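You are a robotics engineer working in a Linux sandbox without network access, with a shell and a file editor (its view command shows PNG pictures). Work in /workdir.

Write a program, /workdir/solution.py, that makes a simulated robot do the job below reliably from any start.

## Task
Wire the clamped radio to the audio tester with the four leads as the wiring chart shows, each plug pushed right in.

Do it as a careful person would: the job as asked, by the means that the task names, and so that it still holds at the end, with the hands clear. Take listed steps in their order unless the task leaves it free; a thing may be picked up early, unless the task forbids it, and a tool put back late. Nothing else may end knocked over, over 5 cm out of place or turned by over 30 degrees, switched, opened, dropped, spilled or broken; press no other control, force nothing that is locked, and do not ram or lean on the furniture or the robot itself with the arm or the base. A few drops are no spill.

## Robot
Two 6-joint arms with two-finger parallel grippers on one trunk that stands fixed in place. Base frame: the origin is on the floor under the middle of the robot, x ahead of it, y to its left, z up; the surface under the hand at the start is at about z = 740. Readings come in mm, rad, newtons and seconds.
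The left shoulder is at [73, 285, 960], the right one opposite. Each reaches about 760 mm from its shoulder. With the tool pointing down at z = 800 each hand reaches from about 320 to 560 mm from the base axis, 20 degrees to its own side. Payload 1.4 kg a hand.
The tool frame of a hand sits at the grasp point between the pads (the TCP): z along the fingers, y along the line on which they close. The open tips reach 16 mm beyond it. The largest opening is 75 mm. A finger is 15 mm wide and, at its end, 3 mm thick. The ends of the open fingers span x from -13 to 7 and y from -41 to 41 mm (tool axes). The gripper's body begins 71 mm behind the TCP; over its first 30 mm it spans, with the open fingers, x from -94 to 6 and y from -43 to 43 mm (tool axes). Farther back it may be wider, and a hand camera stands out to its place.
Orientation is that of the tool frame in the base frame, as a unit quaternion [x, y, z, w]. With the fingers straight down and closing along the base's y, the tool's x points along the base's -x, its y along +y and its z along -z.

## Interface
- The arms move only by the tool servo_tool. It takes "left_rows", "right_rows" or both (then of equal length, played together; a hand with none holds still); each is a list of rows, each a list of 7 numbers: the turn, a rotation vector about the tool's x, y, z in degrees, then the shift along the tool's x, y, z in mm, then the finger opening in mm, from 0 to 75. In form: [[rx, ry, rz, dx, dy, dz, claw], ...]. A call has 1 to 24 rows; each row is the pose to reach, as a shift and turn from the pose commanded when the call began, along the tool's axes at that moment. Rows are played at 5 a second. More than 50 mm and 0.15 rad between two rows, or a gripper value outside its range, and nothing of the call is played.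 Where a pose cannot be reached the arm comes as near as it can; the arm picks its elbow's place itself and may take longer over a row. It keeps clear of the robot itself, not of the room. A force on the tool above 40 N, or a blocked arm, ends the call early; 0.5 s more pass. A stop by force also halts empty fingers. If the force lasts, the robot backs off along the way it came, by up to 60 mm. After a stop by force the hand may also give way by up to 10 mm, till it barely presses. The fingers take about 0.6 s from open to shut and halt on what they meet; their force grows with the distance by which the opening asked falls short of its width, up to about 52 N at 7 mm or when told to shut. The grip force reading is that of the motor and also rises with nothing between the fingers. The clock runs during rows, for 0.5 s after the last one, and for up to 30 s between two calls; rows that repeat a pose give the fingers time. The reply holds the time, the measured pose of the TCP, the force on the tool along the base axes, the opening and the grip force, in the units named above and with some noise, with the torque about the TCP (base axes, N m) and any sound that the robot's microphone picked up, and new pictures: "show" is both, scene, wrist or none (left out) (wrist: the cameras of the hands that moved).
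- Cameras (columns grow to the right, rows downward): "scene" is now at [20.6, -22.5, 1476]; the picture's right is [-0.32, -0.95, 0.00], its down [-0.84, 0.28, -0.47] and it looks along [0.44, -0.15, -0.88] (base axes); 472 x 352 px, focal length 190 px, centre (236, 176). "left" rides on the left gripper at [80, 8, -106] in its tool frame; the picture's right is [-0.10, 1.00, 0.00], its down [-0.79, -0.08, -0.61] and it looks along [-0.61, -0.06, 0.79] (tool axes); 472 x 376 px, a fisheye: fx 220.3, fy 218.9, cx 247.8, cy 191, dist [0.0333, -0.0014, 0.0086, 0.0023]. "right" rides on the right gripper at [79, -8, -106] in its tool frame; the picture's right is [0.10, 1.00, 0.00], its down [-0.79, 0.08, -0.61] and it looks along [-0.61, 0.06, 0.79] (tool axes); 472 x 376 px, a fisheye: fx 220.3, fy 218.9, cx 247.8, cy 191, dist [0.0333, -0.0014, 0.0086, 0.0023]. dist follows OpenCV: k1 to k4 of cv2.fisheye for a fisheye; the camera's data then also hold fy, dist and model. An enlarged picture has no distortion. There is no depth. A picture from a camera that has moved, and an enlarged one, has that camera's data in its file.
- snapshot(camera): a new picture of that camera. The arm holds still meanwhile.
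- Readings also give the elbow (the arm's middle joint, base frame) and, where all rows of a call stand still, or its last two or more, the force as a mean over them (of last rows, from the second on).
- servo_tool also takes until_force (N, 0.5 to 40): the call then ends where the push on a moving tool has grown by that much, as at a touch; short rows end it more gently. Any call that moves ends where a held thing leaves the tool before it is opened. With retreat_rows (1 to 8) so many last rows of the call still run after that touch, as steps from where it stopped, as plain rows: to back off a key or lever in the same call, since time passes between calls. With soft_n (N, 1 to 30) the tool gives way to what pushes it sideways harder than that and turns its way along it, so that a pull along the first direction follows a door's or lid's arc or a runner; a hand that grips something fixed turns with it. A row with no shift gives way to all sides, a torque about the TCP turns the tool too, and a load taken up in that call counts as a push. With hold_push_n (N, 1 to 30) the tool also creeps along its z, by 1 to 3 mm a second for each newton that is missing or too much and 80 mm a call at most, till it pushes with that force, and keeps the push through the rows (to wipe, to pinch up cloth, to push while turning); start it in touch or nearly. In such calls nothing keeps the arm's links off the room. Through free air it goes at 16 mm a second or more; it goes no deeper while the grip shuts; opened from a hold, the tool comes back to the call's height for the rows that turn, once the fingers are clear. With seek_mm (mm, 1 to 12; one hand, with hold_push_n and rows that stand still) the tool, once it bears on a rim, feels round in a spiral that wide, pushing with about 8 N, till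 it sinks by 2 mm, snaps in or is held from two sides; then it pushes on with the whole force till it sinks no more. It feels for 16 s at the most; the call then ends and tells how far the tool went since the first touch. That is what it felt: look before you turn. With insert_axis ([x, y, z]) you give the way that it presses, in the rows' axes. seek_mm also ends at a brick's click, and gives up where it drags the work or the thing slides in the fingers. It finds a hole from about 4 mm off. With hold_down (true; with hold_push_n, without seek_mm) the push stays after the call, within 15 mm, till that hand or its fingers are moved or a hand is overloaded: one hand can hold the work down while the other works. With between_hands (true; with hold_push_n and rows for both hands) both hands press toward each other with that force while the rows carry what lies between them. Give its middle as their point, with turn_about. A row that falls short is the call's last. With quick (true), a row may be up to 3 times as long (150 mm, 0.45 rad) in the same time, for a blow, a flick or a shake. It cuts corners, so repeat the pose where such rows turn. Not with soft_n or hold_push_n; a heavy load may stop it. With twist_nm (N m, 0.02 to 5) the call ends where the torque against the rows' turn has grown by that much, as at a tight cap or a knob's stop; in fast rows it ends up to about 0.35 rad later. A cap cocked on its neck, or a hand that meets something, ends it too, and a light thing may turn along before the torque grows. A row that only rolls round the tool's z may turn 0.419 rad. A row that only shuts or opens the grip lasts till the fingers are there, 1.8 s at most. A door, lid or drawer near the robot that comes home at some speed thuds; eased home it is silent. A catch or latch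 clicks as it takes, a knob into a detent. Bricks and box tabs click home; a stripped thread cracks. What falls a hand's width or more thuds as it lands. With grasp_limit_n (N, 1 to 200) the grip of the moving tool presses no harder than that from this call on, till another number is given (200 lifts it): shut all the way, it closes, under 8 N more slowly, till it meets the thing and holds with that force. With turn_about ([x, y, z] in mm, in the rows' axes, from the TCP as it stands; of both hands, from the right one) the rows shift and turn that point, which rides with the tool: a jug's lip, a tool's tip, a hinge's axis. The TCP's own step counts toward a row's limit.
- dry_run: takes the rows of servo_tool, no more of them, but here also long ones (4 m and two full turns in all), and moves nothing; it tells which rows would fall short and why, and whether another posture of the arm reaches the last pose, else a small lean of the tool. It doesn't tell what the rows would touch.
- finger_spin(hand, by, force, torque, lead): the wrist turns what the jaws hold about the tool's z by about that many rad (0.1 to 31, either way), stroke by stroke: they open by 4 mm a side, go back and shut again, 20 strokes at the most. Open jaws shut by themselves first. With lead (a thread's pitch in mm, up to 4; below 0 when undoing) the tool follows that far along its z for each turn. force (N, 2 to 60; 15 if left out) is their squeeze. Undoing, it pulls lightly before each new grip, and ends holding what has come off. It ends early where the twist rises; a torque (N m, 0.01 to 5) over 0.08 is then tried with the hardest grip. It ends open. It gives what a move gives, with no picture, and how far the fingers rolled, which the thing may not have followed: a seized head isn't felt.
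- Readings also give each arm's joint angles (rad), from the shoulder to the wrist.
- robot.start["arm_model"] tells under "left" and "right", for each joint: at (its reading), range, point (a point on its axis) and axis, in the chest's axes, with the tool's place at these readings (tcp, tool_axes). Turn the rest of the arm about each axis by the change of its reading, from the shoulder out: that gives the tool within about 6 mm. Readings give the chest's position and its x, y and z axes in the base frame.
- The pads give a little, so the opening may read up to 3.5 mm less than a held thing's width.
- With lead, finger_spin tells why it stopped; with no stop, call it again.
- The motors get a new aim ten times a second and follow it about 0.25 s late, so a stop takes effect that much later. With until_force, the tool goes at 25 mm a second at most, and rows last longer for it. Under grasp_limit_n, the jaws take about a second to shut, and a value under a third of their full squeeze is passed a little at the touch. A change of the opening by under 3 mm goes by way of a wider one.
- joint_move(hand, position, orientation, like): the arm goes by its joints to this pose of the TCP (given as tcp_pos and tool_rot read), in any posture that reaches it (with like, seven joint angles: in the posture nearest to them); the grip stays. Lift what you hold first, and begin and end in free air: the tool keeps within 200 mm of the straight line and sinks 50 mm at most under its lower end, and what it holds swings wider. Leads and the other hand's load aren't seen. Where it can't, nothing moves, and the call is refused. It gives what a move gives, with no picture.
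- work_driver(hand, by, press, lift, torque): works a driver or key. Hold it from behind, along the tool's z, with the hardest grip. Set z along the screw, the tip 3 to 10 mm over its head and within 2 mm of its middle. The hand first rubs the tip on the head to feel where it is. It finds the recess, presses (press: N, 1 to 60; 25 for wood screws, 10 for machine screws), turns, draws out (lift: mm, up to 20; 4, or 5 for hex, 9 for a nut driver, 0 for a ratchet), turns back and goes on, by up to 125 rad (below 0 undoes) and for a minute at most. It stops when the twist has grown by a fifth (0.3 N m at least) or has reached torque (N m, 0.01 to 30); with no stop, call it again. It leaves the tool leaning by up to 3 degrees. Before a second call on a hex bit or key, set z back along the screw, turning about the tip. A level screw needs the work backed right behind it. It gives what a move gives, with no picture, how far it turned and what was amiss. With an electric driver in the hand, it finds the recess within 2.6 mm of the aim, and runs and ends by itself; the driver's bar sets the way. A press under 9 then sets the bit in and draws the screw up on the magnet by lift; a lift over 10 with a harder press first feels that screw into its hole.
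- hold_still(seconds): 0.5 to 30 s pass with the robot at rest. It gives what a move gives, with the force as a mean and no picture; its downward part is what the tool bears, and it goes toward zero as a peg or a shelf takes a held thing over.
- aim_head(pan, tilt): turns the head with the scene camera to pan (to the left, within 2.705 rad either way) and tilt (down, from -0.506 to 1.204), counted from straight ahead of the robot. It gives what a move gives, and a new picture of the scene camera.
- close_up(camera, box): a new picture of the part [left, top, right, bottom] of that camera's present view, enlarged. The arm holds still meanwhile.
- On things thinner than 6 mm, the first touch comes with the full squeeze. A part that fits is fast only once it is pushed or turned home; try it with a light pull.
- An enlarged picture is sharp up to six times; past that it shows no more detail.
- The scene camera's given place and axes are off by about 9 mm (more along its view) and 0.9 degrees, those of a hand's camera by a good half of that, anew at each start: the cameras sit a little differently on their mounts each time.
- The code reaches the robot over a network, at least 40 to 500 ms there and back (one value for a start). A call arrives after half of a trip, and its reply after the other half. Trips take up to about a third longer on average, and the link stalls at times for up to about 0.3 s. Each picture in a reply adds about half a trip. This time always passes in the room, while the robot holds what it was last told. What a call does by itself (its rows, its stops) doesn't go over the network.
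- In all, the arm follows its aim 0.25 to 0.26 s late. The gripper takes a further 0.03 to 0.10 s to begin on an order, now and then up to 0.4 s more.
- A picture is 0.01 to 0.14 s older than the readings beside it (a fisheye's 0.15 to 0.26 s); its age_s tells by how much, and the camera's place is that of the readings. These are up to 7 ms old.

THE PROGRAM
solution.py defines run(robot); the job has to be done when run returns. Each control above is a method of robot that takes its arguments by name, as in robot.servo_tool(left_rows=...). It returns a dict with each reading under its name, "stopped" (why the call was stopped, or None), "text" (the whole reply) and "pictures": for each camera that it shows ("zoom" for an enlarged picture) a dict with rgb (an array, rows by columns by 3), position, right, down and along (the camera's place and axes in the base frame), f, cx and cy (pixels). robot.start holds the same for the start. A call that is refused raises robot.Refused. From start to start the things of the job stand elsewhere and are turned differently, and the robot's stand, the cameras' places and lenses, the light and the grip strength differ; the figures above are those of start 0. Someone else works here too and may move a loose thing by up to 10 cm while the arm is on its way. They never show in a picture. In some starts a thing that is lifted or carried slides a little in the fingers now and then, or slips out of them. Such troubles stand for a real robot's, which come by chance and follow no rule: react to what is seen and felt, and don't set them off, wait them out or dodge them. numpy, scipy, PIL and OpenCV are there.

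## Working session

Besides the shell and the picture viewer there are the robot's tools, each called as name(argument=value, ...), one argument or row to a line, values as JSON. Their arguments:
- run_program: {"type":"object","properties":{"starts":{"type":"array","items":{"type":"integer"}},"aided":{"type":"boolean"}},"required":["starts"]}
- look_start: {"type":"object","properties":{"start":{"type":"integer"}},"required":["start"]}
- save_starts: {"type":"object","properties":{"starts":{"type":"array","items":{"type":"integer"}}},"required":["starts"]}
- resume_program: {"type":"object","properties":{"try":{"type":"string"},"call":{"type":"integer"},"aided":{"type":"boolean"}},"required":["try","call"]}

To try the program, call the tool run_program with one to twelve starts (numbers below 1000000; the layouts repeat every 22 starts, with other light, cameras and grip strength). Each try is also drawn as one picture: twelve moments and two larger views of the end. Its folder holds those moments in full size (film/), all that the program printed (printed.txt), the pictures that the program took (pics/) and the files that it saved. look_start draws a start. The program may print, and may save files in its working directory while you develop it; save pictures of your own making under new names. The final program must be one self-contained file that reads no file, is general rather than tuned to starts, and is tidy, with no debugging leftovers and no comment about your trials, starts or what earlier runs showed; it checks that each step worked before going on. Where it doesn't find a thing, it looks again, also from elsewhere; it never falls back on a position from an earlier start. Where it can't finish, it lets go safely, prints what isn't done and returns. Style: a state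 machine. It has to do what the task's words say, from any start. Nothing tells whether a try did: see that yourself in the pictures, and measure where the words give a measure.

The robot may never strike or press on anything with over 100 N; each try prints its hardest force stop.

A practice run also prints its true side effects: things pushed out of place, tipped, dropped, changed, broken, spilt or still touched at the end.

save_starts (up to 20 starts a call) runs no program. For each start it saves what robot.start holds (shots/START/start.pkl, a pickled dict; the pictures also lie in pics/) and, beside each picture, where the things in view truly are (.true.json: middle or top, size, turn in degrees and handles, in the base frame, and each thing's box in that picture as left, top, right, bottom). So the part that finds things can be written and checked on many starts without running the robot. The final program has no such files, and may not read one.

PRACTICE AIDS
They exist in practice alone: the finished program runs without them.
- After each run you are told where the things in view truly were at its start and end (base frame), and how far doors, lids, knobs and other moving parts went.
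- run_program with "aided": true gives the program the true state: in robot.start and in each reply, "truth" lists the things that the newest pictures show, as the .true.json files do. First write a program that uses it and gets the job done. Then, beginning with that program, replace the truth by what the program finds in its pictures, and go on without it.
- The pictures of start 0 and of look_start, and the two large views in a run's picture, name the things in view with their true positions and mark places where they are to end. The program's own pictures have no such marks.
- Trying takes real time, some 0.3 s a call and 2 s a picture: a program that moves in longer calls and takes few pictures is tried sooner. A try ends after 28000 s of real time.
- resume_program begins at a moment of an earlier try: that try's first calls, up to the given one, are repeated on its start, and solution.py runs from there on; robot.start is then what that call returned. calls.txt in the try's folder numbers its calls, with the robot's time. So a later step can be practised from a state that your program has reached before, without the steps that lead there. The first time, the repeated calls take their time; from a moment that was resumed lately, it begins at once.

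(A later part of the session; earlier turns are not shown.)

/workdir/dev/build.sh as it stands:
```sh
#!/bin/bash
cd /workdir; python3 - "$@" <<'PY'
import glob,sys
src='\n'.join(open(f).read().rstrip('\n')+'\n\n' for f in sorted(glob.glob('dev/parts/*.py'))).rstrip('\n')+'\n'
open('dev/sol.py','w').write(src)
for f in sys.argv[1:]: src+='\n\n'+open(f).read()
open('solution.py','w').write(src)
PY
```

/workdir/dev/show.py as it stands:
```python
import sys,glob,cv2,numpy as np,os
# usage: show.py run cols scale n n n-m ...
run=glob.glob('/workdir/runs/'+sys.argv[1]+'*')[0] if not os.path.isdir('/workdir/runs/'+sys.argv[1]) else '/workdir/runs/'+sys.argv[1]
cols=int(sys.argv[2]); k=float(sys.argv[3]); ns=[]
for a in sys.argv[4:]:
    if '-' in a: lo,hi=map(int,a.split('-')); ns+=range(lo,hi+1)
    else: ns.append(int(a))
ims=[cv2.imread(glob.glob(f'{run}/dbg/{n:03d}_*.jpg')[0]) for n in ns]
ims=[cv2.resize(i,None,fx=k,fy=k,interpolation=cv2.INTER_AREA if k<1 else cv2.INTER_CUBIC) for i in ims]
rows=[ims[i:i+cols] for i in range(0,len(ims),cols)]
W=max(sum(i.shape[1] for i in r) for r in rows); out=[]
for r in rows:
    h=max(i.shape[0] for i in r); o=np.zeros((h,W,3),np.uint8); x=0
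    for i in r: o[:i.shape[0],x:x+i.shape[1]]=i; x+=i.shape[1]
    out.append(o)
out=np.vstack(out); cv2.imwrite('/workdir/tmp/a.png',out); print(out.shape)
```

```bash
cd /workdir; ls runs | tail -20; ls runs/019*/ | head -30; bash dev/brief.sh 019 | cut -c1-220 | head -120
```

```text
008_start21
009_start12
010_start12
011_start1
011_start8
011_start9
012_start12
013_start12
014_start12
015_start12
016_start1
017_start1
018_start23
018_start25
018_start29
018_start34
019_start36
019_start45
019_start47
019_start56
runs/019_start36/:
calls.txt
dbg
film
film.png
log.txt
pics
printed.txt
solution.py

runs/019_start45/:
calls.txt
dbg
film
film.png
log.txt
pics
printed.txt
solution.py

runs/019_start47/:
calls.txt
dbg
film
film.png
log.txt
pics
printed.txt
solution.py

== 019_start36
22.4 [5] white right -> radio lean 20 roll -21 at [408.6 148.8] 90 |bbbbb shut 17.2 12.2 h.....E.P*. OK
82.2 [19] white right -> tester lean 35 roll 14 at [ 414.6 -196.2] -48 |bbb h...E.P*. OK
127.7 [29] yellow right -> radio lean 35 roll 0 at [359.1 153.3] 78 |b replanned (array([35.,  0.]), False) bbbb h....E.P*. OK
183.1 [42] yellow left -> tester RELAY lean 40 roll 0 spot [ 362.1 -217.7] -34 at [ 264.6 -268.2] -114 |bbb laid
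225.6 [47] yellow right -> tester lean 35 roll 0 at [ 360.6 -217.2] -30 |bbb h...E.P*. OK
269.7 [57] red right -> tester lean 35 roll 0 at [ 309.6 -407.7] -84 |bbb h...E.P*. OK
314.4 [67] red right -> radio lean 30 roll 7 at [267.6  90.3] 66 |b replanned (array([25.,  0.]), False) bbb h....E.P*. OK
366.3 [79] None |
366.3 END seated 6 rounds 8 calls 241 pics 101 real 687 cpu 52
== 019_start45
18.0 [4] white right -> tester lean 20 roll 0 at [ 404.  -202.6] -90 |bbb h...E.P. [stop].< h...E.< h..E.P.< h..E.P. [stop].< h....E.< h...E.P.< h...E.< h..E.< h..E.P. [stop]? [stop].< !!back_off the plug does not go in
144.6 [59] white left -> radio lean 35 roll 0 at [386.  115.4] 60 |bbb h.....E.P*. OK
188.2 [72] white right -> tester lean 20 roll -7 at [ 351.5 -157.6] -18 |bbb h....E.P.< h..E.< h...E.P. [stop].< h...E.P. [stop].< h..?.?....E.< h.......E.< h....E.P. [stop]? [stop]?< h...E.< h..E.P. [stop]? [stop]?< !!b
331.8 [142] white right -> tester lean 20 roll 0 at [ 353.  -162.1] -24 |bbbb h....E.P*. OK
369.1 [154] yellow right -> tester lean 30 roll 0 at [ 344.  -298.6] -96 |bbb h...E.P*. OK
405.2 [164] yellow right -> radio lean 35 roll 0 at [324.5 128.9] 90 |bbbbb h...E.P*. OK
447.5 [176] red right -> tester lean 35 roll 0 at [ 345.5 -394.6] -78 |bbbb h...E.P*. OK
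485.2 [187] red right -> radio lean 35 roll 0 at [275.  154.4] 102 |bbbb h...E.P*. OK
528.0 [198] black left -> tester RELAY lean 35 roll 0 spot [359.  169.9] 34 at [420.5 218.9] -24 |bbbbb laid
558.3 [204] black right -> tester lean 30 roll 0 at [363.5 170.9] 12 |bbbb h...E.P. [stop].* [stop]. OK
607.0 [217] tug black right [ 304.9 -247.9] by [ 12.2 -68.9] | shut 2.1 0.4 !!tug no cable is between the fingers
625.4 [219] tug black right [ 301.1 -247.1] by [ 12.2 -68.9] | shut 2.9 0.1
646.6 [221] tug black right [ 307.7 -274.2] by [ 55.  -95.3] | shut 2.4 0.6
669.0 [223] tug black right [ 311.7 -307.2] by [ 84.3 -70.7] | shut 2.1 4.4 !!tug no cable is between the fingers
688.4 [225] tug black right [ 313.  -307.4] by [ 84.3 -70.7] | shut 2.2 0.4 !!tug no cable is between the fingers
711.6 [227] tug black right [ 313.4 -307.4] by [ 84.3 -70.7] | shut 2.1 3.7 !!tug no cable is between the fingers
730.6 [229] tug black right [ 309.  -306.4] by [ 84.3 -70.7] | shut 2.2 0.8 !!tug no cable is between the fingers
753.6 [231] tug black right [ 307.9 -305.8] by [ 84.3 -70.7] | shut 2.1 4.3 !!tug no cable is between the fingers
771.9 [233] tug black right [ 313.  -307.2] by [ 84.3 -70.7] | shut 2.4 0.4
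798.0 [235] tug black right [ 316.4 -317.8] by [ 53.6 -45. ] | shut 2.7 3.1
819.1 [237] tug black right [ 311.9 -322.6] by [103.4 -37.6] | [stop] !!tug stopped in row 2 (right hand): the held thing left 
837.4 [239] tug black right [ 309.1 -321.8] by [103.4 -37.6] | shut 2.7 7.6
858.1 [241] tug black right [ 307.9 -329.1] by [103.4 -37.6] | [stop] !!tug stopped in row 2 (right hand): the held thing left 
876.0 [243] tug black right [ 307.8 -328.7] by [103.4 -37.6] | shut 2.9 5.0
896.6 [245] tug black right [ 306.4 -332. ] by [103.4 -37.6] | shut 2.9 6.7
917.5 [247] tug black right [ 308.7 -332.8] by [103.4 -37.6] | shut 2.9 8.2
938.6 [249] tug black right [ 304.5 -331.2] by [103.4 -37.6] | shut 2.9 7.7
959.6 [251] tug black right [ 309.7 -333.3] by [103.4 -37.6] | shut 2.9 7.8
980.3 [253] tug black right [ 309.1 -331.5] by [103.4 -37.6] | shut 3.0 8.1
1001.1 [255] tug black right [ 308.3 -331.5] by [103.4 -37.6] | shut 3.0 6.6
1021.8 END seated 7 rounds 41 calls 807 pics 322 real 2301 cpu 187
== 019_start47
19.4 [4] tug yellow right [ 392.5 -318. ] by [ 53.6 -45. ] | shut 2.4 0.0
44.7 [6] red right -> tester lean 30 roll 21 at [ 410. -331.] -96 |bbb shut 17.3 10.0 h...E.P*. OK
88.7 [16] red right -> radio lean 30 roll -14 at [395. 173.] 90 |bb [stop] !!grasp stopped in row 1 (right hand): the force on the t
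113.2 [19] tug yellow right [ 392.3 -320.3] by [-141.   -51.3] | shut 3.1 11.3
139.1 [21] yellow right -> radio lean 45 roll 0 at [410.  -56.5] 60 |bbbbb h...E.P*. OK
185.7 [33] red right -> radio lean 25 roll -21 at [393.5 173. ] 96 |bbb shut 17.0 11.7 h.......E.< h....E.P*. OK
249.4 [53] white right -> radio lean 35 roll 0 at [374.   63.5] 90 |bbb h...E.P*. OK
294.1 [63] yellow right -> tester lean 35 roll 0 at [ 294.5 -376. ] -90 |bbb h...E.P*. OK
336.7 [73] white left -> tester lean 35 roll 0 at [ 294.5 -242.5] -96 |b replanned (array([40.,  0.]), False) bb h...E.P.*. OK
391.4 [85] black left -> tester RELAY lean 40 roll -7 spot [ 287.  -251.5] -74 at [656. 197.] -24 |bbB laid [stop] !!relay stopped in row 12 (left hand): the arm was blocke
426.6 [89] tug black left [482.2 230.6] by [-150.    0.] | shut 3.1 5.8
452.8 [91] black left -> tester RELAY lean 35 roll -21 spot [ 287.  -251.5] -74 at [503. 176.] -6 |b replanned None 
466.9 [93] black left -> tester RELAY lean 35 roll -21 spot [ 287.  -251.5] -74 at [503. 176.] -6 |b replanned None 
481.0 [95] tug black left [378.2 203.9] by [-53.6  45. ] | shut 3.1 8.9
505.4 [97] black right -> tester lean 45 roll 21 at [435.5 183.5] -24 |bbbbbbBB !!grasp the fingers do not get down to the plug
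535.9 [106] black right -> tester lean 45 roll 21 at [420.5 176. ] -30 |bbBbBbbb !!grasp the fingers do not get down to the plug
565.7 [115] tug black left [354.9 213.2] by [-70.   0.] | shut 3.1 6.2
591.0 [117] black right -> tester lean 25 roll 14 at [356.  171.5] -42 |bbbbbb [note] h...E.P.* [stop]. OK
644.2 [131] black left -> radio lean 20 roll -21 at [534.5 197. ] 24 |bBBBBBBb !!grasp the fingers do not get down to the plug
670.2 [140] black left -> radio lean 20 roll -21 at [534.5 195.5] 24 |b replanned (array([ 10., -14.]), True) bbbbbbb !!grasp the fingers do not get down to the plug
699.4 [149] None |
699.4 [150] black left -> radio lean 20 roll -21 at [537.5 188. ] 18 |b replanned (array([ 10., -21.]), True) bbbbbbb !!grasp the fingers do not get down to the plug
732.3 [159] black left -> radio lean 20 roll -21 at [542.  186.5] 18 |b replanned (array([ 10., -21.]), True) bbbbbbb !!grasp the fingers do not get down to the plug
759.6 [168] None |
759.6 [169] black left -> radio lean 20 roll -21 at [540.5 185. ] 18 |b replanned (array([ 10., -21.]), True) bbbbbbb !!grasp the fingers do not get down to the plug
793.1 [178] black left -> radio lean 25 roll -21 at [542.  180.5] 12 |b replanned None 
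808.1 [180] None |
808.1 [181] black left -> radio lean 25 roll -21 at [540.5 180.5] 12 |b replanned None 
829.3 [183] black left -> radio lean 25 roll -21 at [540.5 180.5] 12 |b replanned None 
844.9 [185] None |
844.9 [186] black left -> radio lean 25 roll -21 at [542.  180.5] 12 |b replanned None 
865.9 END seated 7 rounds 41 calls 588 pics 255 real 1582 cpu 178
== 019_start56
20.1 [5] yellow right -> radio lean 25 roll -21 at [472.5 -80.8] 90 |bbbbb shut 17.4 13.2 h...E.P*. OK
68.3 [17] yellow right -> tester lean 35 roll 14 at [ 480.  -506.8] -66 |bbbb h...E.P*. OK
108.9 [28] white right -> radio lean 20 roll -14 at [ 436.5 -211.3] 102 |bbbbb shut 16.8 13.3 h...E.P*. OK
156.4 [40] white right -> tester lean 45 roll 0 at [ 427.5 -376.3] -54 |bbbb H !!carry the plug is not seen in the fingers
189.0 [46] white right -> tester lean 35 roll 0 at [ 424.5 -301.3] -18 |bbbb h...E.P*. OK
227.7 [57] red right -> tester lean 35 roll 0 at [ 432.  -521.8] -72 |bbbb h...E.P*. OK
266.0 [68] red right -> radio lean 30 roll 14 at [304.5 -19.3] 48 |bbbb shut 16.9 11.1 h...E.P*. OK
307.0 [79] black right -> tester lean 35 roll -7 at [564.   57.2] 24 |B
327.2 [81] tug black left [417.  -19.1] by [-114.9   96.4] | shut 3.1 8.8
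363.7 [85] black right -> tester lean 35 roll 0 at [469.5  69.2] -18 |bbB h...E.< h..E.P.< h...E.< H !!back_off the plug is not seen in the fingers
427.9 [105] black right -> tester lean 35 roll 0 at [ 412.5 -434.8] -24 |bbb h....E.P.< h...E.P.< h..E.P.< h. [stop] !!line_up stopped in row 2 (right hand): the force on the [stop] !!recover stopped in row 1 (right hand
491.6 [129] black right -> tester lean 35 roll 0 at [ 394.5 -472.3] -78 |bbbbB h...E.P.* [stop]. OK
535.6 [142] black right -> radio lean 30 roll -7 at [481.5  73.7] 60 |bbbbb h...E.< h..E.P.< H !!back_off the plug is not seen in the fingers
595.3 [159] black right -> radio lean 35 roll 0 at [415.5 -88.3] 0 |bbbB h...E.P.< h...E.< H !!back_off the plug is not seen in the fingers
650.5 [176] black right -> radio lean 35 roll 0 at [414.  -89.8] 6 |bbbB h...E.P.< h....E.P.< h..E.P.< h..E.P.< h...E.< H !!back_off the plug is not seen in the fingers
738.6 [210] black right -> radio lean 35 roll 0 at [412.5 -97.3] 6 |bbbbB h...E.P.< h...E.< H !!back_off the plug is not seen in the fingers
794.5 [228] black right -> radio lean 35 roll 0 at [414.  -80.8] 12 |bbbB h...E.P.< h..E.< H !!back_off the plug is not seen in the fingers
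847.2 [244] black right -> radio lean 35 roll 0 at [415.5 -83.8] 12 |bbbbb h...E.P.< h..E.P.< H !!back_off the plug is not seen in the fingers
905.8 [262] black right -> radio lean 35 roll 0 at [414.  -89.8] 0 |bBB h....E.P*. OK r1.0 b1.0 r1.0 w1.0 y1.0 w1.0 y1.0 b1.0
946.7 END seated 8 rounds 30 calls 768 pics 324 real 2323 cpu 134
```

```bash
cd /workdir; grep -n "" runs/019_start56/log.txt | sed -n '/363.7/,/536/p' | cut -c1-200 | head -90; python3 dev/show.py 019_start56 4 0.9 86-97
```

```text
132: 363.7 [85] JOB black right -> tester cost 21.5 lean 35 roll 0 at [469.5  69.2] -18 true 476 73 748 yaw -18 tilt 90
133: 375.9   [86] bench  q 0.86 0.94 at [467.8  67.8 744. ] -16 rel [ -4.9  -3.9 -65.4  -3.2   0.3   1.7]  true 476 73 748 yaw -18 tilt 90
134: 377.7   [87] bench  q 0.82 0.61 at [468.7  72.6 747.6] -16 rel [ -1.5   3.9 -17.5  -1.7  -0.2   0.3]  true 476 73 748 yaw -18 tilt 90
135: 378.9   [88] bench NONE q 0.37 0.51 at [468.7  75.9 744.8] -7 rel [-2.1  4.9 -2.8 -0.6  0.5  9.6]  true 476 72 748 yaw -18 tilt 90
136: 381.4   shut 14.6 11.9
137: 384.4   gap 14.0
138: 389.7   [89] hand  q 0.59 0.53 at [ 420.4 -423.   788.5] 0 rel [-2.8 -0.2  0.5 -0.4  9.5  0.1] [0.52, 0.56, 9.71] true 431 -426 799 yaw -1 tilt 94
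139: 389.7   [90] miss [-36.   -2.5   8.4] tilt [ 2.4  9.8 -0.5] q 23 23 26 26 true 431 -426 799 yaw -1 tilt 94
140: 391.8   [91] miss [-14.5   0.9   1.3] tilt [-0.4 -1.3  0.4] q 25 25 27 28 true 453 -423 788 yaw 1 tilt 103
141: 393.4   [92] miss [-4.8  1.4 -0.4] tilt [ 0.3 -1.1  0.3] q 25 25 35 35 true 462 -422 787 yaw 0 tilt 102
142: 393.4 ENTER
143: 395.9   [93] miss [ 0.8  1.5 -4. ] tilt [ 0.7  0.6 -0.4] q 24 24 52 53 true 468 -422 785 yaw 0 tilt 100
144: 395.9 BACK_OFF
145: 397.9   [94] hand  q 0.68 0.52 at [ 439.2 -420.5  765.2] -0 rel [-4.6 -0.3 -4.3 -0.5  9.5 -0.1] [0.54, 0.6, 3.31] true 451 -420 783 yaw 0 tilt 100
146: 397.9   [95] miss [-17.6   2.6 -11.6] tilt [ 0.8  1.3 -0.5] q 22 22 41 41 true 451 -420 783 yaw 0 tilt 100
147: 399.9   [96] miss [-6.8 -0.7 -1.2] tilt [ 0.2  0.  -0.1] q 23 23 51 51 true 461 -424 793 yaw 0 tilt 101
148: 399.9 ENTER
149: 402.3   [97] miss [-0.2  0.3 -2.4] tilt [ 0.4  0.6 -0.3] q 27 27 52 53 true 468 -423 792 yaw 0 tilt 100
150: 402.3 PUSH
151: 406.1   [98] miss [ 10.1   0.5 -13.8] tilt [ 0.9  3.6 -0.9] q 25 25 52 52 true 478 -423 782 yaw -1 tilt 97
152: 406.1 BACK_OFF
153: 408.0   [99] hand  q 0.78 0.67 at [ 446.7 -423.3  769.2] -2 rel [-2.9 -0.4 -3.  -1.  22.9 -0.5] [0.55, 0.72, 13.33] true 457 -424 784 yaw -1 tilt 98
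154: 408.0   [100] miss [-11.3  -1.7 -18.9] tilt [-0.2 15.8 -1.2] q 23 23 45 45 true 457 -424 784 yaw -1 tilt 98
155: 409.8   [101] miss [-4.5  0.  12.6] tilt [-1.  -0.9  0.9] q 29 29 50 50 true 460 -424 806 yaw 2 tilt 115
156: 411.1   [102] miss [-6.3  0.4  2.4] tilt [ 0.3 -0.3  0.2] q 26 26 54 54 true 458 -423 796 yaw 1 tilt 114
157: 411.1 ENTER
158: 413.5   [103] miss [15.3 -2.5 14. ] tilt [-0.9 -2.6  0.5] q 28 28 51 52 true 479 -426 806 yaw 1 tilt 116
159: 413.5 BACK_OFF
160: 415.4   [104] hand NONE q 0.59 0.24 at [ 440.1 -423.1  785.1] -0 rel [-1.3 -0.6  0.4 -1.2 29.4 -0.6] [0.38, 0.42, 6.55] true 445 -423 802 yaw 1 tilt 116
161: 415.4 !! back_off Interrupted the plug is not seen in the fingers
162: 415.4 RECOVER
163: 420.9   stopped in row 8 (right hand): the force on the tool changed by as much as 
164: 427.9 [105] JOB black right -> tester cost 22.3 lean 35 roll 0 at [ 412.5 -434.8] -24 true 418 -438 747 yaw -24 tilt 90
165: 436.1   [106] bench  q 0.82 0.90 at [ 406.3 -435.   738.1] -23 rel [ -3.3  -1.6 -71.   -1.7   1.    1. ]  true 418 -438 747 yaw -24 tilt 90
166: 437.9   [107] bench  q 0.85 0.63 at [ 407.8 -433.7  737.5] -23 rel [  2.1   3.3 -17.9  -1.7   1.5   0.2]  true 418 -438 747 yaw -24 tilt 90
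167: 439.1   [108] bench  q 0.83 0.51 at [ 408.7 -431.1  739.1] -23 rel [ 0.4  2.9  1.7 -2.4  2.   0.6]  true 418 -438 747 yaw -24 tilt 90
168: 441.1   shut 14.6 11.0
169: 444.1   gap 14.2
170: 446.3   [109] hand  q 0.90 0.71 at [ 421.9 -423.1  784.8] -0 rel [-0.1 -0.3 -1.9 -0.6 21.2 -0.4] [0.52, 0.8, 19.21] true 431 -426 799 yaw -1 tilt 93
171: 446.3   [110] miss [-36.9  -2.1  -2. ] tilt [ 2.2 19.6 -0.6] q 23 23 22 22 true 431 -426 799 yaw -1 tilt 93
172: 448.3   [111] miss [-16.    1.3   4. ] tilt [-0.5 -1.5  1.2] q 28 28 29 30 true 449 -424 794 yaw 1 tilt 112
173: 449.8   [112] miss [-4.7 -2.2  0.2] tilt [ 0.1 -1.   0.1] q 25 25 43 45 true 459 -426 791 yaw 0 tilt 111
174: 451.4   [113] miss [-6.8 -0.1 -0.3] tilt [ 0.4 -0.1 -0. ] q 25 25 51 53 true 457 -423 791 yaw 0 tilt 110
175: 451.4 ENTER
176: 453.8   [114] miss [5.2 0.2 1.8] tilt [-0.1 -0.6 -0.1] q 27 27 49 51 true 469 -423 793 yaw 0 tilt 110
177: 453.8 PUSH
178: 457.6   [115] miss [ 12.3   0.4 -17.2] tilt [ 0.8  3.8 -1. ] q 24 24 50 51 true 477 -422 777 yaw -1 tilt 107
179: 457.6 BACK_OFF
180: 459.5   [116] hand  q 0.88 0.65 at [ 440.9 -421.2  757.5] -2 rel [-0.7 -0.4 -1.6 -0.9 21.2 -0.6] [0.73, 0.76, -0.32] true 448 -421 774 yaw -1 tilt 105
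181: 459.5   [117] miss [-17.3   0.9 -19.7] tilt [ 0.3  4.1 -1.6] q 24 24 50 50 true 448 -421 774 yaw -1 tilt 105
182: 461.7   [118] miss [-8.9  1.8 -0.5] tilt [-0.   0.5  0.2] q 24 24 51 51 true 456 -422 791 yaw 1 tilt 108
183: 462.9   [119] miss [-6.8  0.9  1. ] tilt [-0.1  0.1  0.1] q 25 25 52 52 true 459 -423 794 yaw 1 tilt 109
184: 462.9 ENTER
185: 465.2   [120] miss [ 4.9 -1.8  3.1] tilt [ 0.6  0.4 -0. ] q 25 25 49 49 true 469 -425 795 yaw 0 tilt 109
186: 465.2 PUSH
187: 469.0   [121] miss [  7.2   0.5 -20.1] tilt [ 1.7  4.7 -1.3] q 23 23 47 48 true 472 -422 776 yaw -1 tilt 110
188: 469.0 BACK_OFF
189: 471.2   [122] hand  q 0.70 0.60 at [ 442.1 -418.9  753.9] -2 rel [-0.3 -0.5 -3.1 -1.  21.2 -0.9] [0.67, 0.65, -0.01] true 449 -419 773 yaw 0 tilt 110
190: 471.2   [123] miss [-16.2   3.5 -23.4] tilt [ 1.6  4.8 -1.4] q 22 22 46 46 true 449 -419 773 yaw 0 tilt 110
191: 473.2   [124] miss [-6.8  1.3 -0.6] tilt [ 0.1 -0.4  0.3] q 25 25 49 49 true 457 -423 794 yaw 1 tilt 115
192: 473.2 ENTER
193: 475.9   [125] miss [ 7.  -1.1  1.6] tilt [ 0.  -0.3  0.4] q 26 26 50 51 true 470 -424 795 yaw 1 tilt 115
194: 475.9 PUSH
195: 479.7   [126] miss [ 11.3   0.1 -14. ] tilt [ 1.4  3.2 -1.1] q 21 21 49 50 true 474 -423 785 yaw 0 tilt 127
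196: 479.7 BACK_OFF
197: 481.7   [127] hand  q 0.61 0.75 at [ 442.8 -419.2  767.8] -2 rel [ 3.8 -0.1  5.2 -1.  34.6 -0.6] [0.61, 0.68, 13.32] true 446 -420 782 yaw 0 tilt 126
198: 481.7   [128] miss [-17.7   3.2 -18.6] tilt [ 1.5 16.6 -0.8] q 19 19 43 43 true 446 -420 782 yaw 0 tilt 126
199: 483.5   stopped in row 2 (right hand): the force on the tool passed its limit at 40
200: 483.5 !! line_up Interrupted stopped in row 2 (right hand): the force on the tool passed its limit at 40 N (the readings are from after the stop); the commanded pose is now the measured one
201: 483.5 RECOVER
202: 485.5   stopped in row 1 (right hand): the force on the tool passed its limit at 46
203: 485.5 !! recover Interrupted stopped in row 1 (right hand): the force on the tool passed its limit at 46 N (the readings are from after the stop); the commanded pose is now the measured one
204: 485.5 RECOVER
205: 491.6 [129] JOB black right -> tester cost 23.2 lean 35 roll 0 at [ 394.5 -472.3] -78 true 393 -480 747 yaw -79 tilt 90
206: 500.2   [130] bench  q 0.89 0.93 at [ 384.  -474.   741.5] -78 rel [ -2.8 -13.6 -71.5  -4.4  -1.9   0.2]  true 393 -480 747 yaw -79 tilt 90
207: 502.1   [131] bench  q 0.73 0.65 at [ 387.6 -472.   741.3] -77 rel [ -2.5   5.1 -19.5  -2.7  -1.9   0.9]  true 393 -480 747 yaw -79 tilt 90
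208: 503.1   [132] bench  q 0.61 0.68 at [ 389.  -471.5  741.5] -77 rel [  0.4   4.9 -17.2  -1.8  -2.8  -0.4]  true 393 -480 747 yaw -79 tilt 90
209: 504.1   [133] bench  q 0.80 0.65 at [ 389.  -470.9  742.1] -77 rel [ -1.5   0.8 -18.5  -2.7  -2.3  -0.1]  true 393 -480 747 yaw -79 tilt 90
210: 505.3   [134] bench NONE q 0.55 0.47 at [ 391.2 -467.9  743.2] -68 rel [-2.6  1.8  1.  -2.7 -1.1  9.4]  true 393 -480 747 yaw -79 tilt 90
211: 507.3   shut 14.6 14.6
212: 510.4   gap 14.2
213: 514.1   [135] hand  q 0.66 0.54 at [ 419.  -425.3  789.8] -1 rel [-2.6  0.1  1.8 -0.7 -2.3 -0.3] [0.71, 0.6, 10.29] true 427 -428 799 yaw -1 tilt 92
214: 514.1   [136] miss [-36.9  -5.9  16.6] tilt [ 1.6  0.6 -1.7] q 23 23 23 23 true 427 -428 799 yaw -1 tilt 92
215: 516.5   [137] miss [-15.1   0.3  -0.7] tilt [0.3 0.1 0.2] q 21 21 20 20 true 450 -424 783 yaw 0 tilt 92
216: 517.9   [138] miss [-5.4  0.6 -0.2] tilt [-0.1 -0.1  0. ] q 22 22 23 23 true 460 -423 783 yaw 0 tilt 92
217: 517.9 ENTER
218: 520.5   [139] miss [7.1 0.7 0.5] tilt [-0.  -0.7  0.1] q 24 24 22 22 true 472 -423 785 yaw 0 tilt 92
219: 520.5 PUSH
220: 524.4   [140] miss [26.2  0.5 -0.9] tilt [ 0.2  1.3 -0.2] q 24 24 26 26 true 492 -423 786 yaw 0 tilt 91
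221: 527.8   heard snap
(1275, 1700, 3)
```

View /workdir/tmp/a.png

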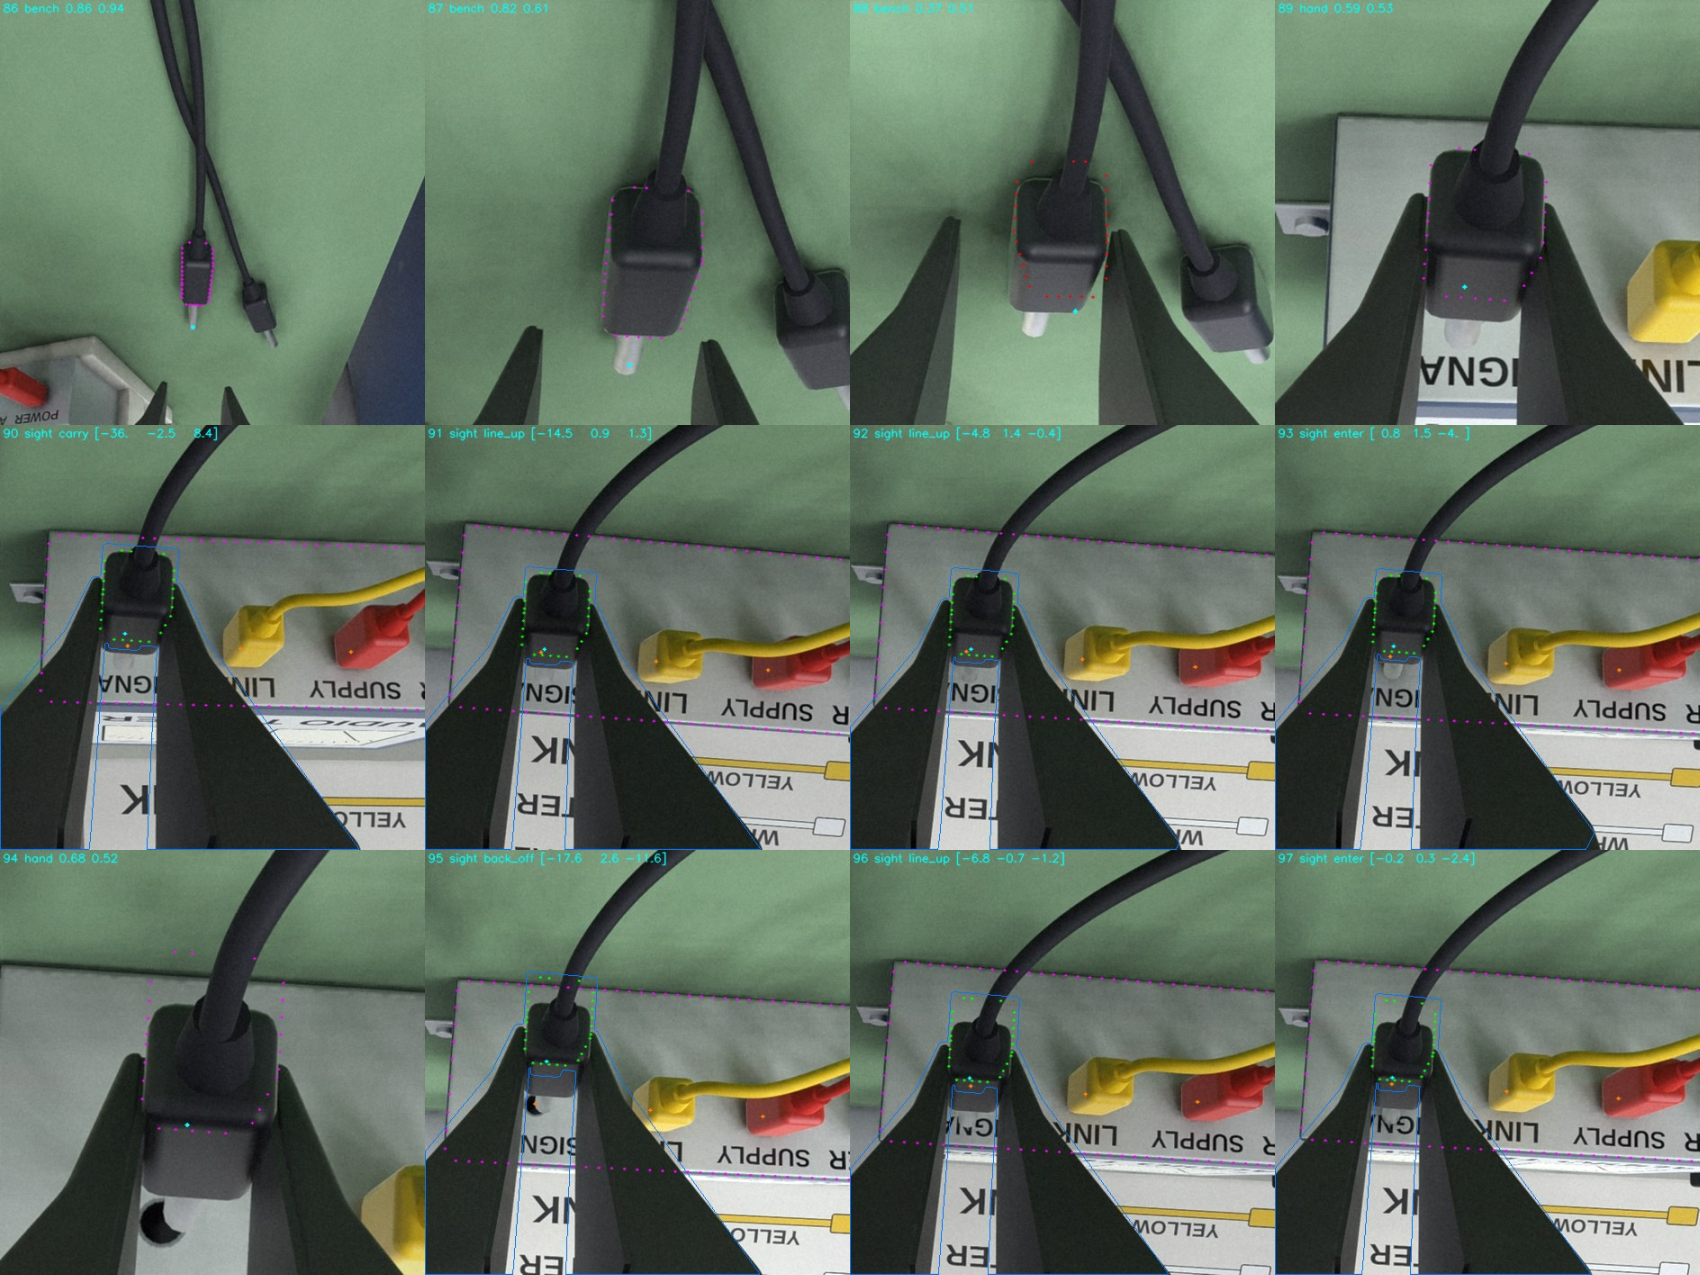

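```bash
cd /workdir; cat dev/t_track.py | head -30; cat dev/t_hand.py; bash dev/build.sh dev/hook.py; python3 dev/gt.py 017 018 019; python3 dev/t_gt.py black 2
```

```text
import sys; sys.path.insert(0,'/workdir/dev')
from draw import *
import pickle,glob,os,time
def mkview(d):
    v=View.__new__(View); v.__dict__.update(d); v.image=cv2.GaussianBlur(v.rgb.astype(np.float32),(0,0),0.7); v.mat=d.get('mat',mat_colour(v.rgb,np.array(MAT_RGB)*0.85)); return v
def panels(run):
    P={}
    for f in sorted(glob.glob(f'{run}/dbg/*_learn.pkl')):
        d=pickle.load(open(f,'rb')); p=Panel(d['name'],d['pose'])
        if p.learn(mkview(d['view']),d['hidden']) is not None: P[d['name']]=p
    return P
if __name__=='__main__':
    run=glob.glob('/workdir/runs/'+sys.argv[1]+'*')[0]; P=panels(run); ns=[int(a) for a in sys.argv[2:]]; ims=[]; D=[]
    for f in sorted(glob.glob(f'{run}/dbg/*_sight.pkl')):
        n=int(os.path.basename(f)[:3])
        if ns and n not in ns: continue
        d=pickle.load(open(f,'rb')); v=mkview(d['view']); p=P[d['name']]; p.quality=None
        T=p.track(v,d['hidden'],d['guess'],d['reach']); tip=place(d['tool']@d['grip'],[15+PIN_LENGTH[d['colour']],0,0])
        dd=None if T is None or d['T'] is None else np.r_[place(inv(T),tip)-place(inv(d['T']),tip),six(inv(d['T'])@T)[3:]]
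        if dd is not None: D.append(dd)
        if ns or T is None or d['T'] is None or np.abs(dd).max()>0.8: print(n,d['name'],d['colour'],'OK' if T is not None else 'NONE',p.quality and [round(float(x),2) for x in p.quality],dd if dd is not None else T is not None and six(inv(d['guess'])@T))
        if ns:
            im=v.rgb.copy(); draw_mask(im,d['hidden'])
            dots(im,v.project(place(d['guess'],p.rim)),(0,255,0),1,.7)
            if T is not None: draw_panel(im,v,p,T)
            if hasattr(p,'used') and T is not None: dots(im,v.project(place(T,p.used)),(255,255,0),1,1.5)
            ims.append(im)
    if D: print(len(D),'mean',np.mean(D,0),'std',np.std(D,0))
    if ims:
        from sv import sheet; sheet(ims,3,'a')
import sys; sys.path.insert(0,'/workdir/dev')
from t_track import *
from sv import sheet
def crop(v,T,colour,k=2,S=230,extra=()):
    im=big(v,k)
    for X,col in extra: draw_plug(im,v,X,colour,k,col)
    if T is not None: draw_plug(im,v,T,colour,k)
    c=(v.project((T if T is not None else extra[0][0])[:3,3])*k).astype(int); P=np.pad(im,((S*2,S*2),(S*2,S*2),(0,0)))
    return P[c[1]+2*S-S:c[1]+2*S+S,c[0]+2*S-S*3//4:c[0]+2*S+S*3//4].copy()
if __name__=='__main__':
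    ims=[]; want=sys.argv[2:]
    for run in sorted(glob.glob('/workdir/runs/'+sys.argv[1]+'*')):
      for f in sorted(glob.glob(f'{run}/dbg/*_hand.pkl')):
        n=int(os.path.basename(f)[:3]); tag=run.split('start')[1]+':'+str(n)
        if want and str(n) not in want and tag not in want: continue
        d=pickle.load(open(f,'rb')); v=mkview(d['view']); F=PlugFinder(v,d['colour']); T=F.in_hand(d['guess'])
        print(tag,d["colour"],np.round(F.both,2),None if T is None else six(inv(d['guess'])@T),'was',None if d['T'] is None else six(inv(d['guess'])@d['T'])[[0,2,4]])
        im=crop(v,T,d['colour'],1.6,190,[(d['guess'],(0,255,0))] if T is None else []); cv2.putText(im,tag,(3,15),0,.5,(0,255,255),1); ims.append(im)
    sheet(ims[:20],5,'a')
red guess 16 median [-0.2 -0.2  1.1 -2. ] mad [1.5 0.6 1.7 1.8] max [3.3 1.5 3.  5.7]
red fit 16 median [ 1.1 -0.   0.  -2. ] mad [1.1 0.6 0.4 1.7] max [4.1 1.  2.7 5.6]
yellow guess 15 median [-1.4  0.4  0.4 -2.4] mad [1.5 0.6 1.  1.1] max [3.4 1.6 5.2 4.5]
yellow fit 15 median [ 0.3  0.6  0.6 -2.4] mad [1.1 0.6 0.8 1. ] max [2.5 1.2 1.7 4.5]
white guess 19 median [ 0.5 -0.1 -0.  -2.3] mad [0.9 1.1 1.  0.8] max [5.3 1.4 4.6 7.5]
white fit 19 median [ 1.   0.2 -0.2 -2.3] mad [1.  1.1 1.8 0.9] max [ 6.6  2.5 16.8 24.2]
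black guess 17 median [ 1.4 -0.  -0.6 -1.3] mad [1.2 0.7 1.8 1.9] max [4.8 1.7 3.9 5.1]
black fit 17 median [-1.   0.2 -6.7 -2.6] mad [1.8 1.3 9.2 3.4] max [ 3.2  1.8 19.8 22.6]
black guess 50 median [ 0.4 -0.1  0.8 -0.1] mad [1.7 0.5 3.5 2.9] p90 [2.6 0.9 6.6 5.1] max [10.   1.7 16.9 20.1]
black fit 50 median [-0.6 -0.1 -1.6 -3.5] mad [1.1 0.5 5.2 7.4] p90 [ 2.3  1.1 17.  18.1] max [ 8.6  1.6 17.6 22.6]
18/29:100 black True fit [ -1.1  -1.2  -9.5 -11.6] guess [-2.  -0.3  2.2  0.1] [ 0.56  0.85 11.67]
18/29:109 black False fit [ -1.2  -0.3  -9.3 -11.5] guess [-2.  -0.3  2.6  0.2] [ 0.6   0.87 11.7 ]
18/29:119 black False fit [ -0.7   0.4  -8.5 -10. ] guess [-1.9  0.2  3.1  1.7] [ 0.57  0.83 11.64]
18/29:128 black False fit [ -0.9  -0.4  -8.4 -10.2] guess [-1.7 -0.2  3.2  1.5] [ 0.63  0.84 11.72]
18/29:146 black False fit [ -1.4  -0.5  -8.9 -10.3] guess [-2.5 -0.3  2.4  1.1] [ 0.57  0.86 11.43]
18/29:155 black False fit [-1.1 -0.3 -7.6 -9.6] guess [-2.  -0.2  4.   2. ] [ 0.6   0.83 11.61]
18/29:164 black False fit [ -1.   -0.9  -8.2 -10.3] guess [-1.9 -0.7  3.5  1.3] [ 0.65  0.89 11.63]
18/29:173 black False fit [ -0.5  -0.4  -8.8 -10.4] guess [-1.4 -0.2  3.   1.3] [ 0.58  0.86 11.71]
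18/29:217 black False fit [ -1.5   0.2  -9.9 -11.4] guess [-0.4  0.2  4.9  4.1] [ 0.57  0.87 15.52]
18/29:223 black False fit [ -0.6  -0.4  -8.8 -10.8] guess [ 0.6 -0.5  6.2  4.8] [ 0.58  0.86 15.6 ]
18/29:227 black False fit [ -0.8  -1.   -9.4 -11.2] guess [ 0.1 -0.9  5.6  4.3] [ 0.57  0.83 15.51]
18/29:232 black False fit [-0.5 -0.5 -7.8 -9.2] guess [ 0.2 -0.5  7.7  6.5] [ 0.53  0.83 15.62]
18/29:240 black False fit [-1.   0.4 -7.8 -9.1] guess [-0.   0.4  7.   6.3] [ 0.55  0.81 15.45]
18/29:264 black False fit [ 8.6 -1.6  2.   5.8] guess [10.  -0.8  8.9  5.7] [0.55 0.73 5.05]
25 off
```

View /workdir/tmp/a.png

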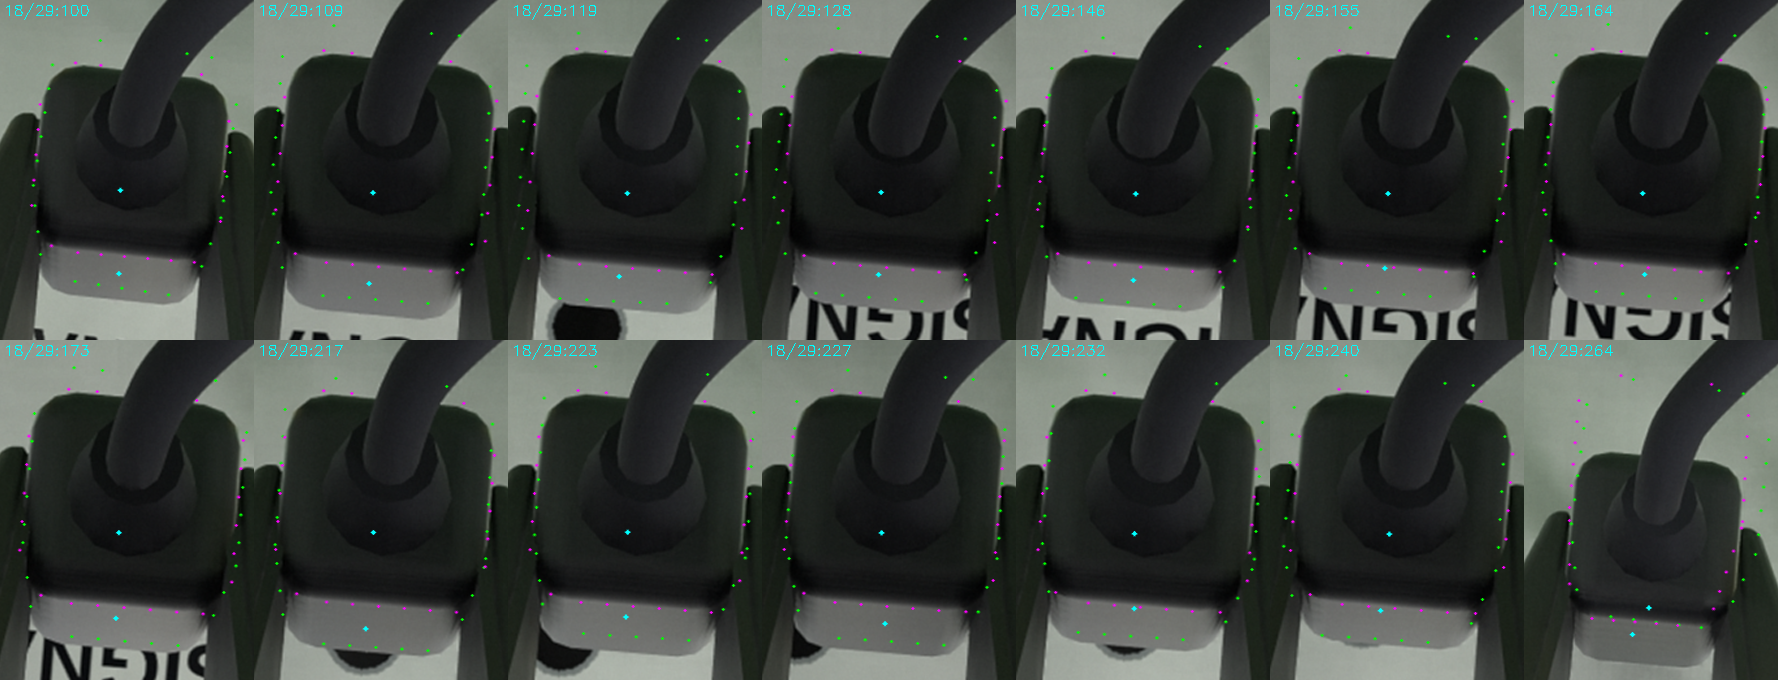

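```bash
cd /workdir; cat dev/top.py | head -40; ls shots/3 shots/3/pics; python3 - <<'E'
import json,glob
for n in range(22):
    T=json.load(open(glob.glob(f'shots/{n}/pics/*scene.true.json')[0]))
    T=T if isinstance(T,list) else T.get('things',T)
    s=f'{n:2d} '
    for t in T:
        if t['name']=='black plug': s+=' B(%d,%d,%d)'%(*t['centre'][:2],(t['yaw']+270)%360-180)
    for t in T:
        if 'radio' in t['name'] or 'tester' in t['name']: s+=' %s(%d,%d,%d)'%(t['name'][:7],*(t.get('centre') or t.get('top'))[:2],t['yaw'])
    print(s)
E
```

```text
import pickle,cv2,numpy as np
def proj(p,P):
    d=P-p['position']
    z=d@p['along']
    return np.stack([p['cx']+p['f']*(d@p['right'])/z,p['cy']+p['f']*(d@p['down'])/z],-1)
ims=[]
for s in range(22):
    d=pickle.load(open(f'shots/{s}/start.pkl','rb'))
    p=d['pictures']['scene']
    xs=np.arange(900,0,-3.);ys=np.arange(500,-800,-3.)
    X,Y=np.meshgrid(xs,ys,indexing='ij')
    uv=proj(p,np.stack([X,Y,X*0+740],-1)).astype(np.float32)
    im=cv2.remap(p['rgb'][:,:,::-1].copy(),uv[...,0],uv[...,1],cv2.INTER_CUBIC)
    for x in range(0,900,100): cv2.line(im,(0,int((900-x)/3)),(8,int((900-x)/3)),(0,255,255))
    for y in range(-800,500,100): cv2.line(im,(int((500-y)/3),0),(int((500-y)/3),8 if y else 20),(0,255,255))
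    for y in (300,-300): 
        cv2.circle(im,(int((500-y)/3),int(840/3)),4,(0,255,255)); cv2.circle(im,(int((500-y)/3),int(840/3)),int(490/3),(0,255,255))
    cv2.putText(im,str(s),(15,35),0,0.8,(0,255,255),2)
    ims.append(im)
ims+= [ims[0]*0]*2
for k in range(2):
    cv2.imwrite(f'tmp/top{k}.png',np.vstack([np.hstack(ims[k*12+4*r:k*12+4*r+4]) for r in range(3)]))
shots/3:
pics
start.pkl

shots/3/pics:
000_left.json
000_left.png
000_left.true.json
000_right.json
000_right.png
000_right.true.json
000_scene.json
000_scene.png
000_scene.true.json
 0  B(531,155,27) B(558,101,27)
 1  B(457,263,-27) B(430,210,-27)
 2  B(538,225,-24) B(514,170,-23)
 3  B(695,237,-29) B(666,185,-29)
 4  B(671,143,35) B(706,94,35)
 5  B(524,105,7) B(531,45,7)
 6  B(549,191,27) B(576,138,27)
 7  B(556,127,17) B(574,70,17)
 8  B(454,163,27) B(481,109,27)
 9  B(489,263,22) B(512,207,22)
10 
11 
12  B(546,121,27) B(572,67,27)
13  B(626,284,-17) B(608,227,-17)
14  B(681,160,7)
15  B(621,282,-27) B(593,228,-27)
16  B(676,146,-17) B(658,89,-17)
17  B(604,206,-32) B(572,155,-32)
18  B(480,74,10) B(490,15,10)
19  B(511,197,-27) B(484,144,-27)
20  B(535,240,-28) B(506,187,-28)
21  B(638,151,-20) B(617,95,-20)
```

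```bash
cd /workdir; cat > tmp/top2.py <<'E'
import pickle,cv2,numpy as np,json,glob
def proj(p,P):
    d=P-p['position']
    z=d@p['along']
    return np.stack([p['cx']+p['f']*(d@p['right'])/z,p['cy']+p['f']*(d@p['down'])/z],-1)
ims=[];c=2.2
for s in range(22):
    d=pickle.load(open(f'shots/{s}/start.pkl','rb'))
    p=d['pictures']['scene']
    xs=np.arange(860,120,-c);ys=np.arange(480,-180,-c)
    X,Y=np.meshgrid(xs,ys,indexing='ij')
    uv=proj(p,np.stack([X,Y,X*0+745],-1)).astype(np.float32)
    im=cv2.remap(p['rgb'][:,:,::-1].copy(),uv[...,0],uv[...,1],cv2.INTER_CUBIC)
    px=lambda x,y:(int((480-y)/c),int((860-x)/c))
    cv2.circle(im,px(73,285),int(600/c),(0,255,255))
    T=json.load(open(glob.glob(f'shots/{s}/pics/*scene.true.json')[0]))
    T=T if isinstance(T,list) else T.get('things',T)
    for t in T:
        if t['name']=='black plug': cv2.circle(im,px(*t['centre'][:2]),10,(255,0,255))
    cv2.putText(im,str(s),(15,35),0,0.8,(0,255,255),2)
    ims.append(im)
ims+= [ims[0]*0]*2
cv2.imwrite(f'tmp/a.png',np.vstack([np.hstack(ims[6*r:6*r+6]) for r in range(4)]))
E
python3 tmp/top2.py
```

```text
(no output)
```

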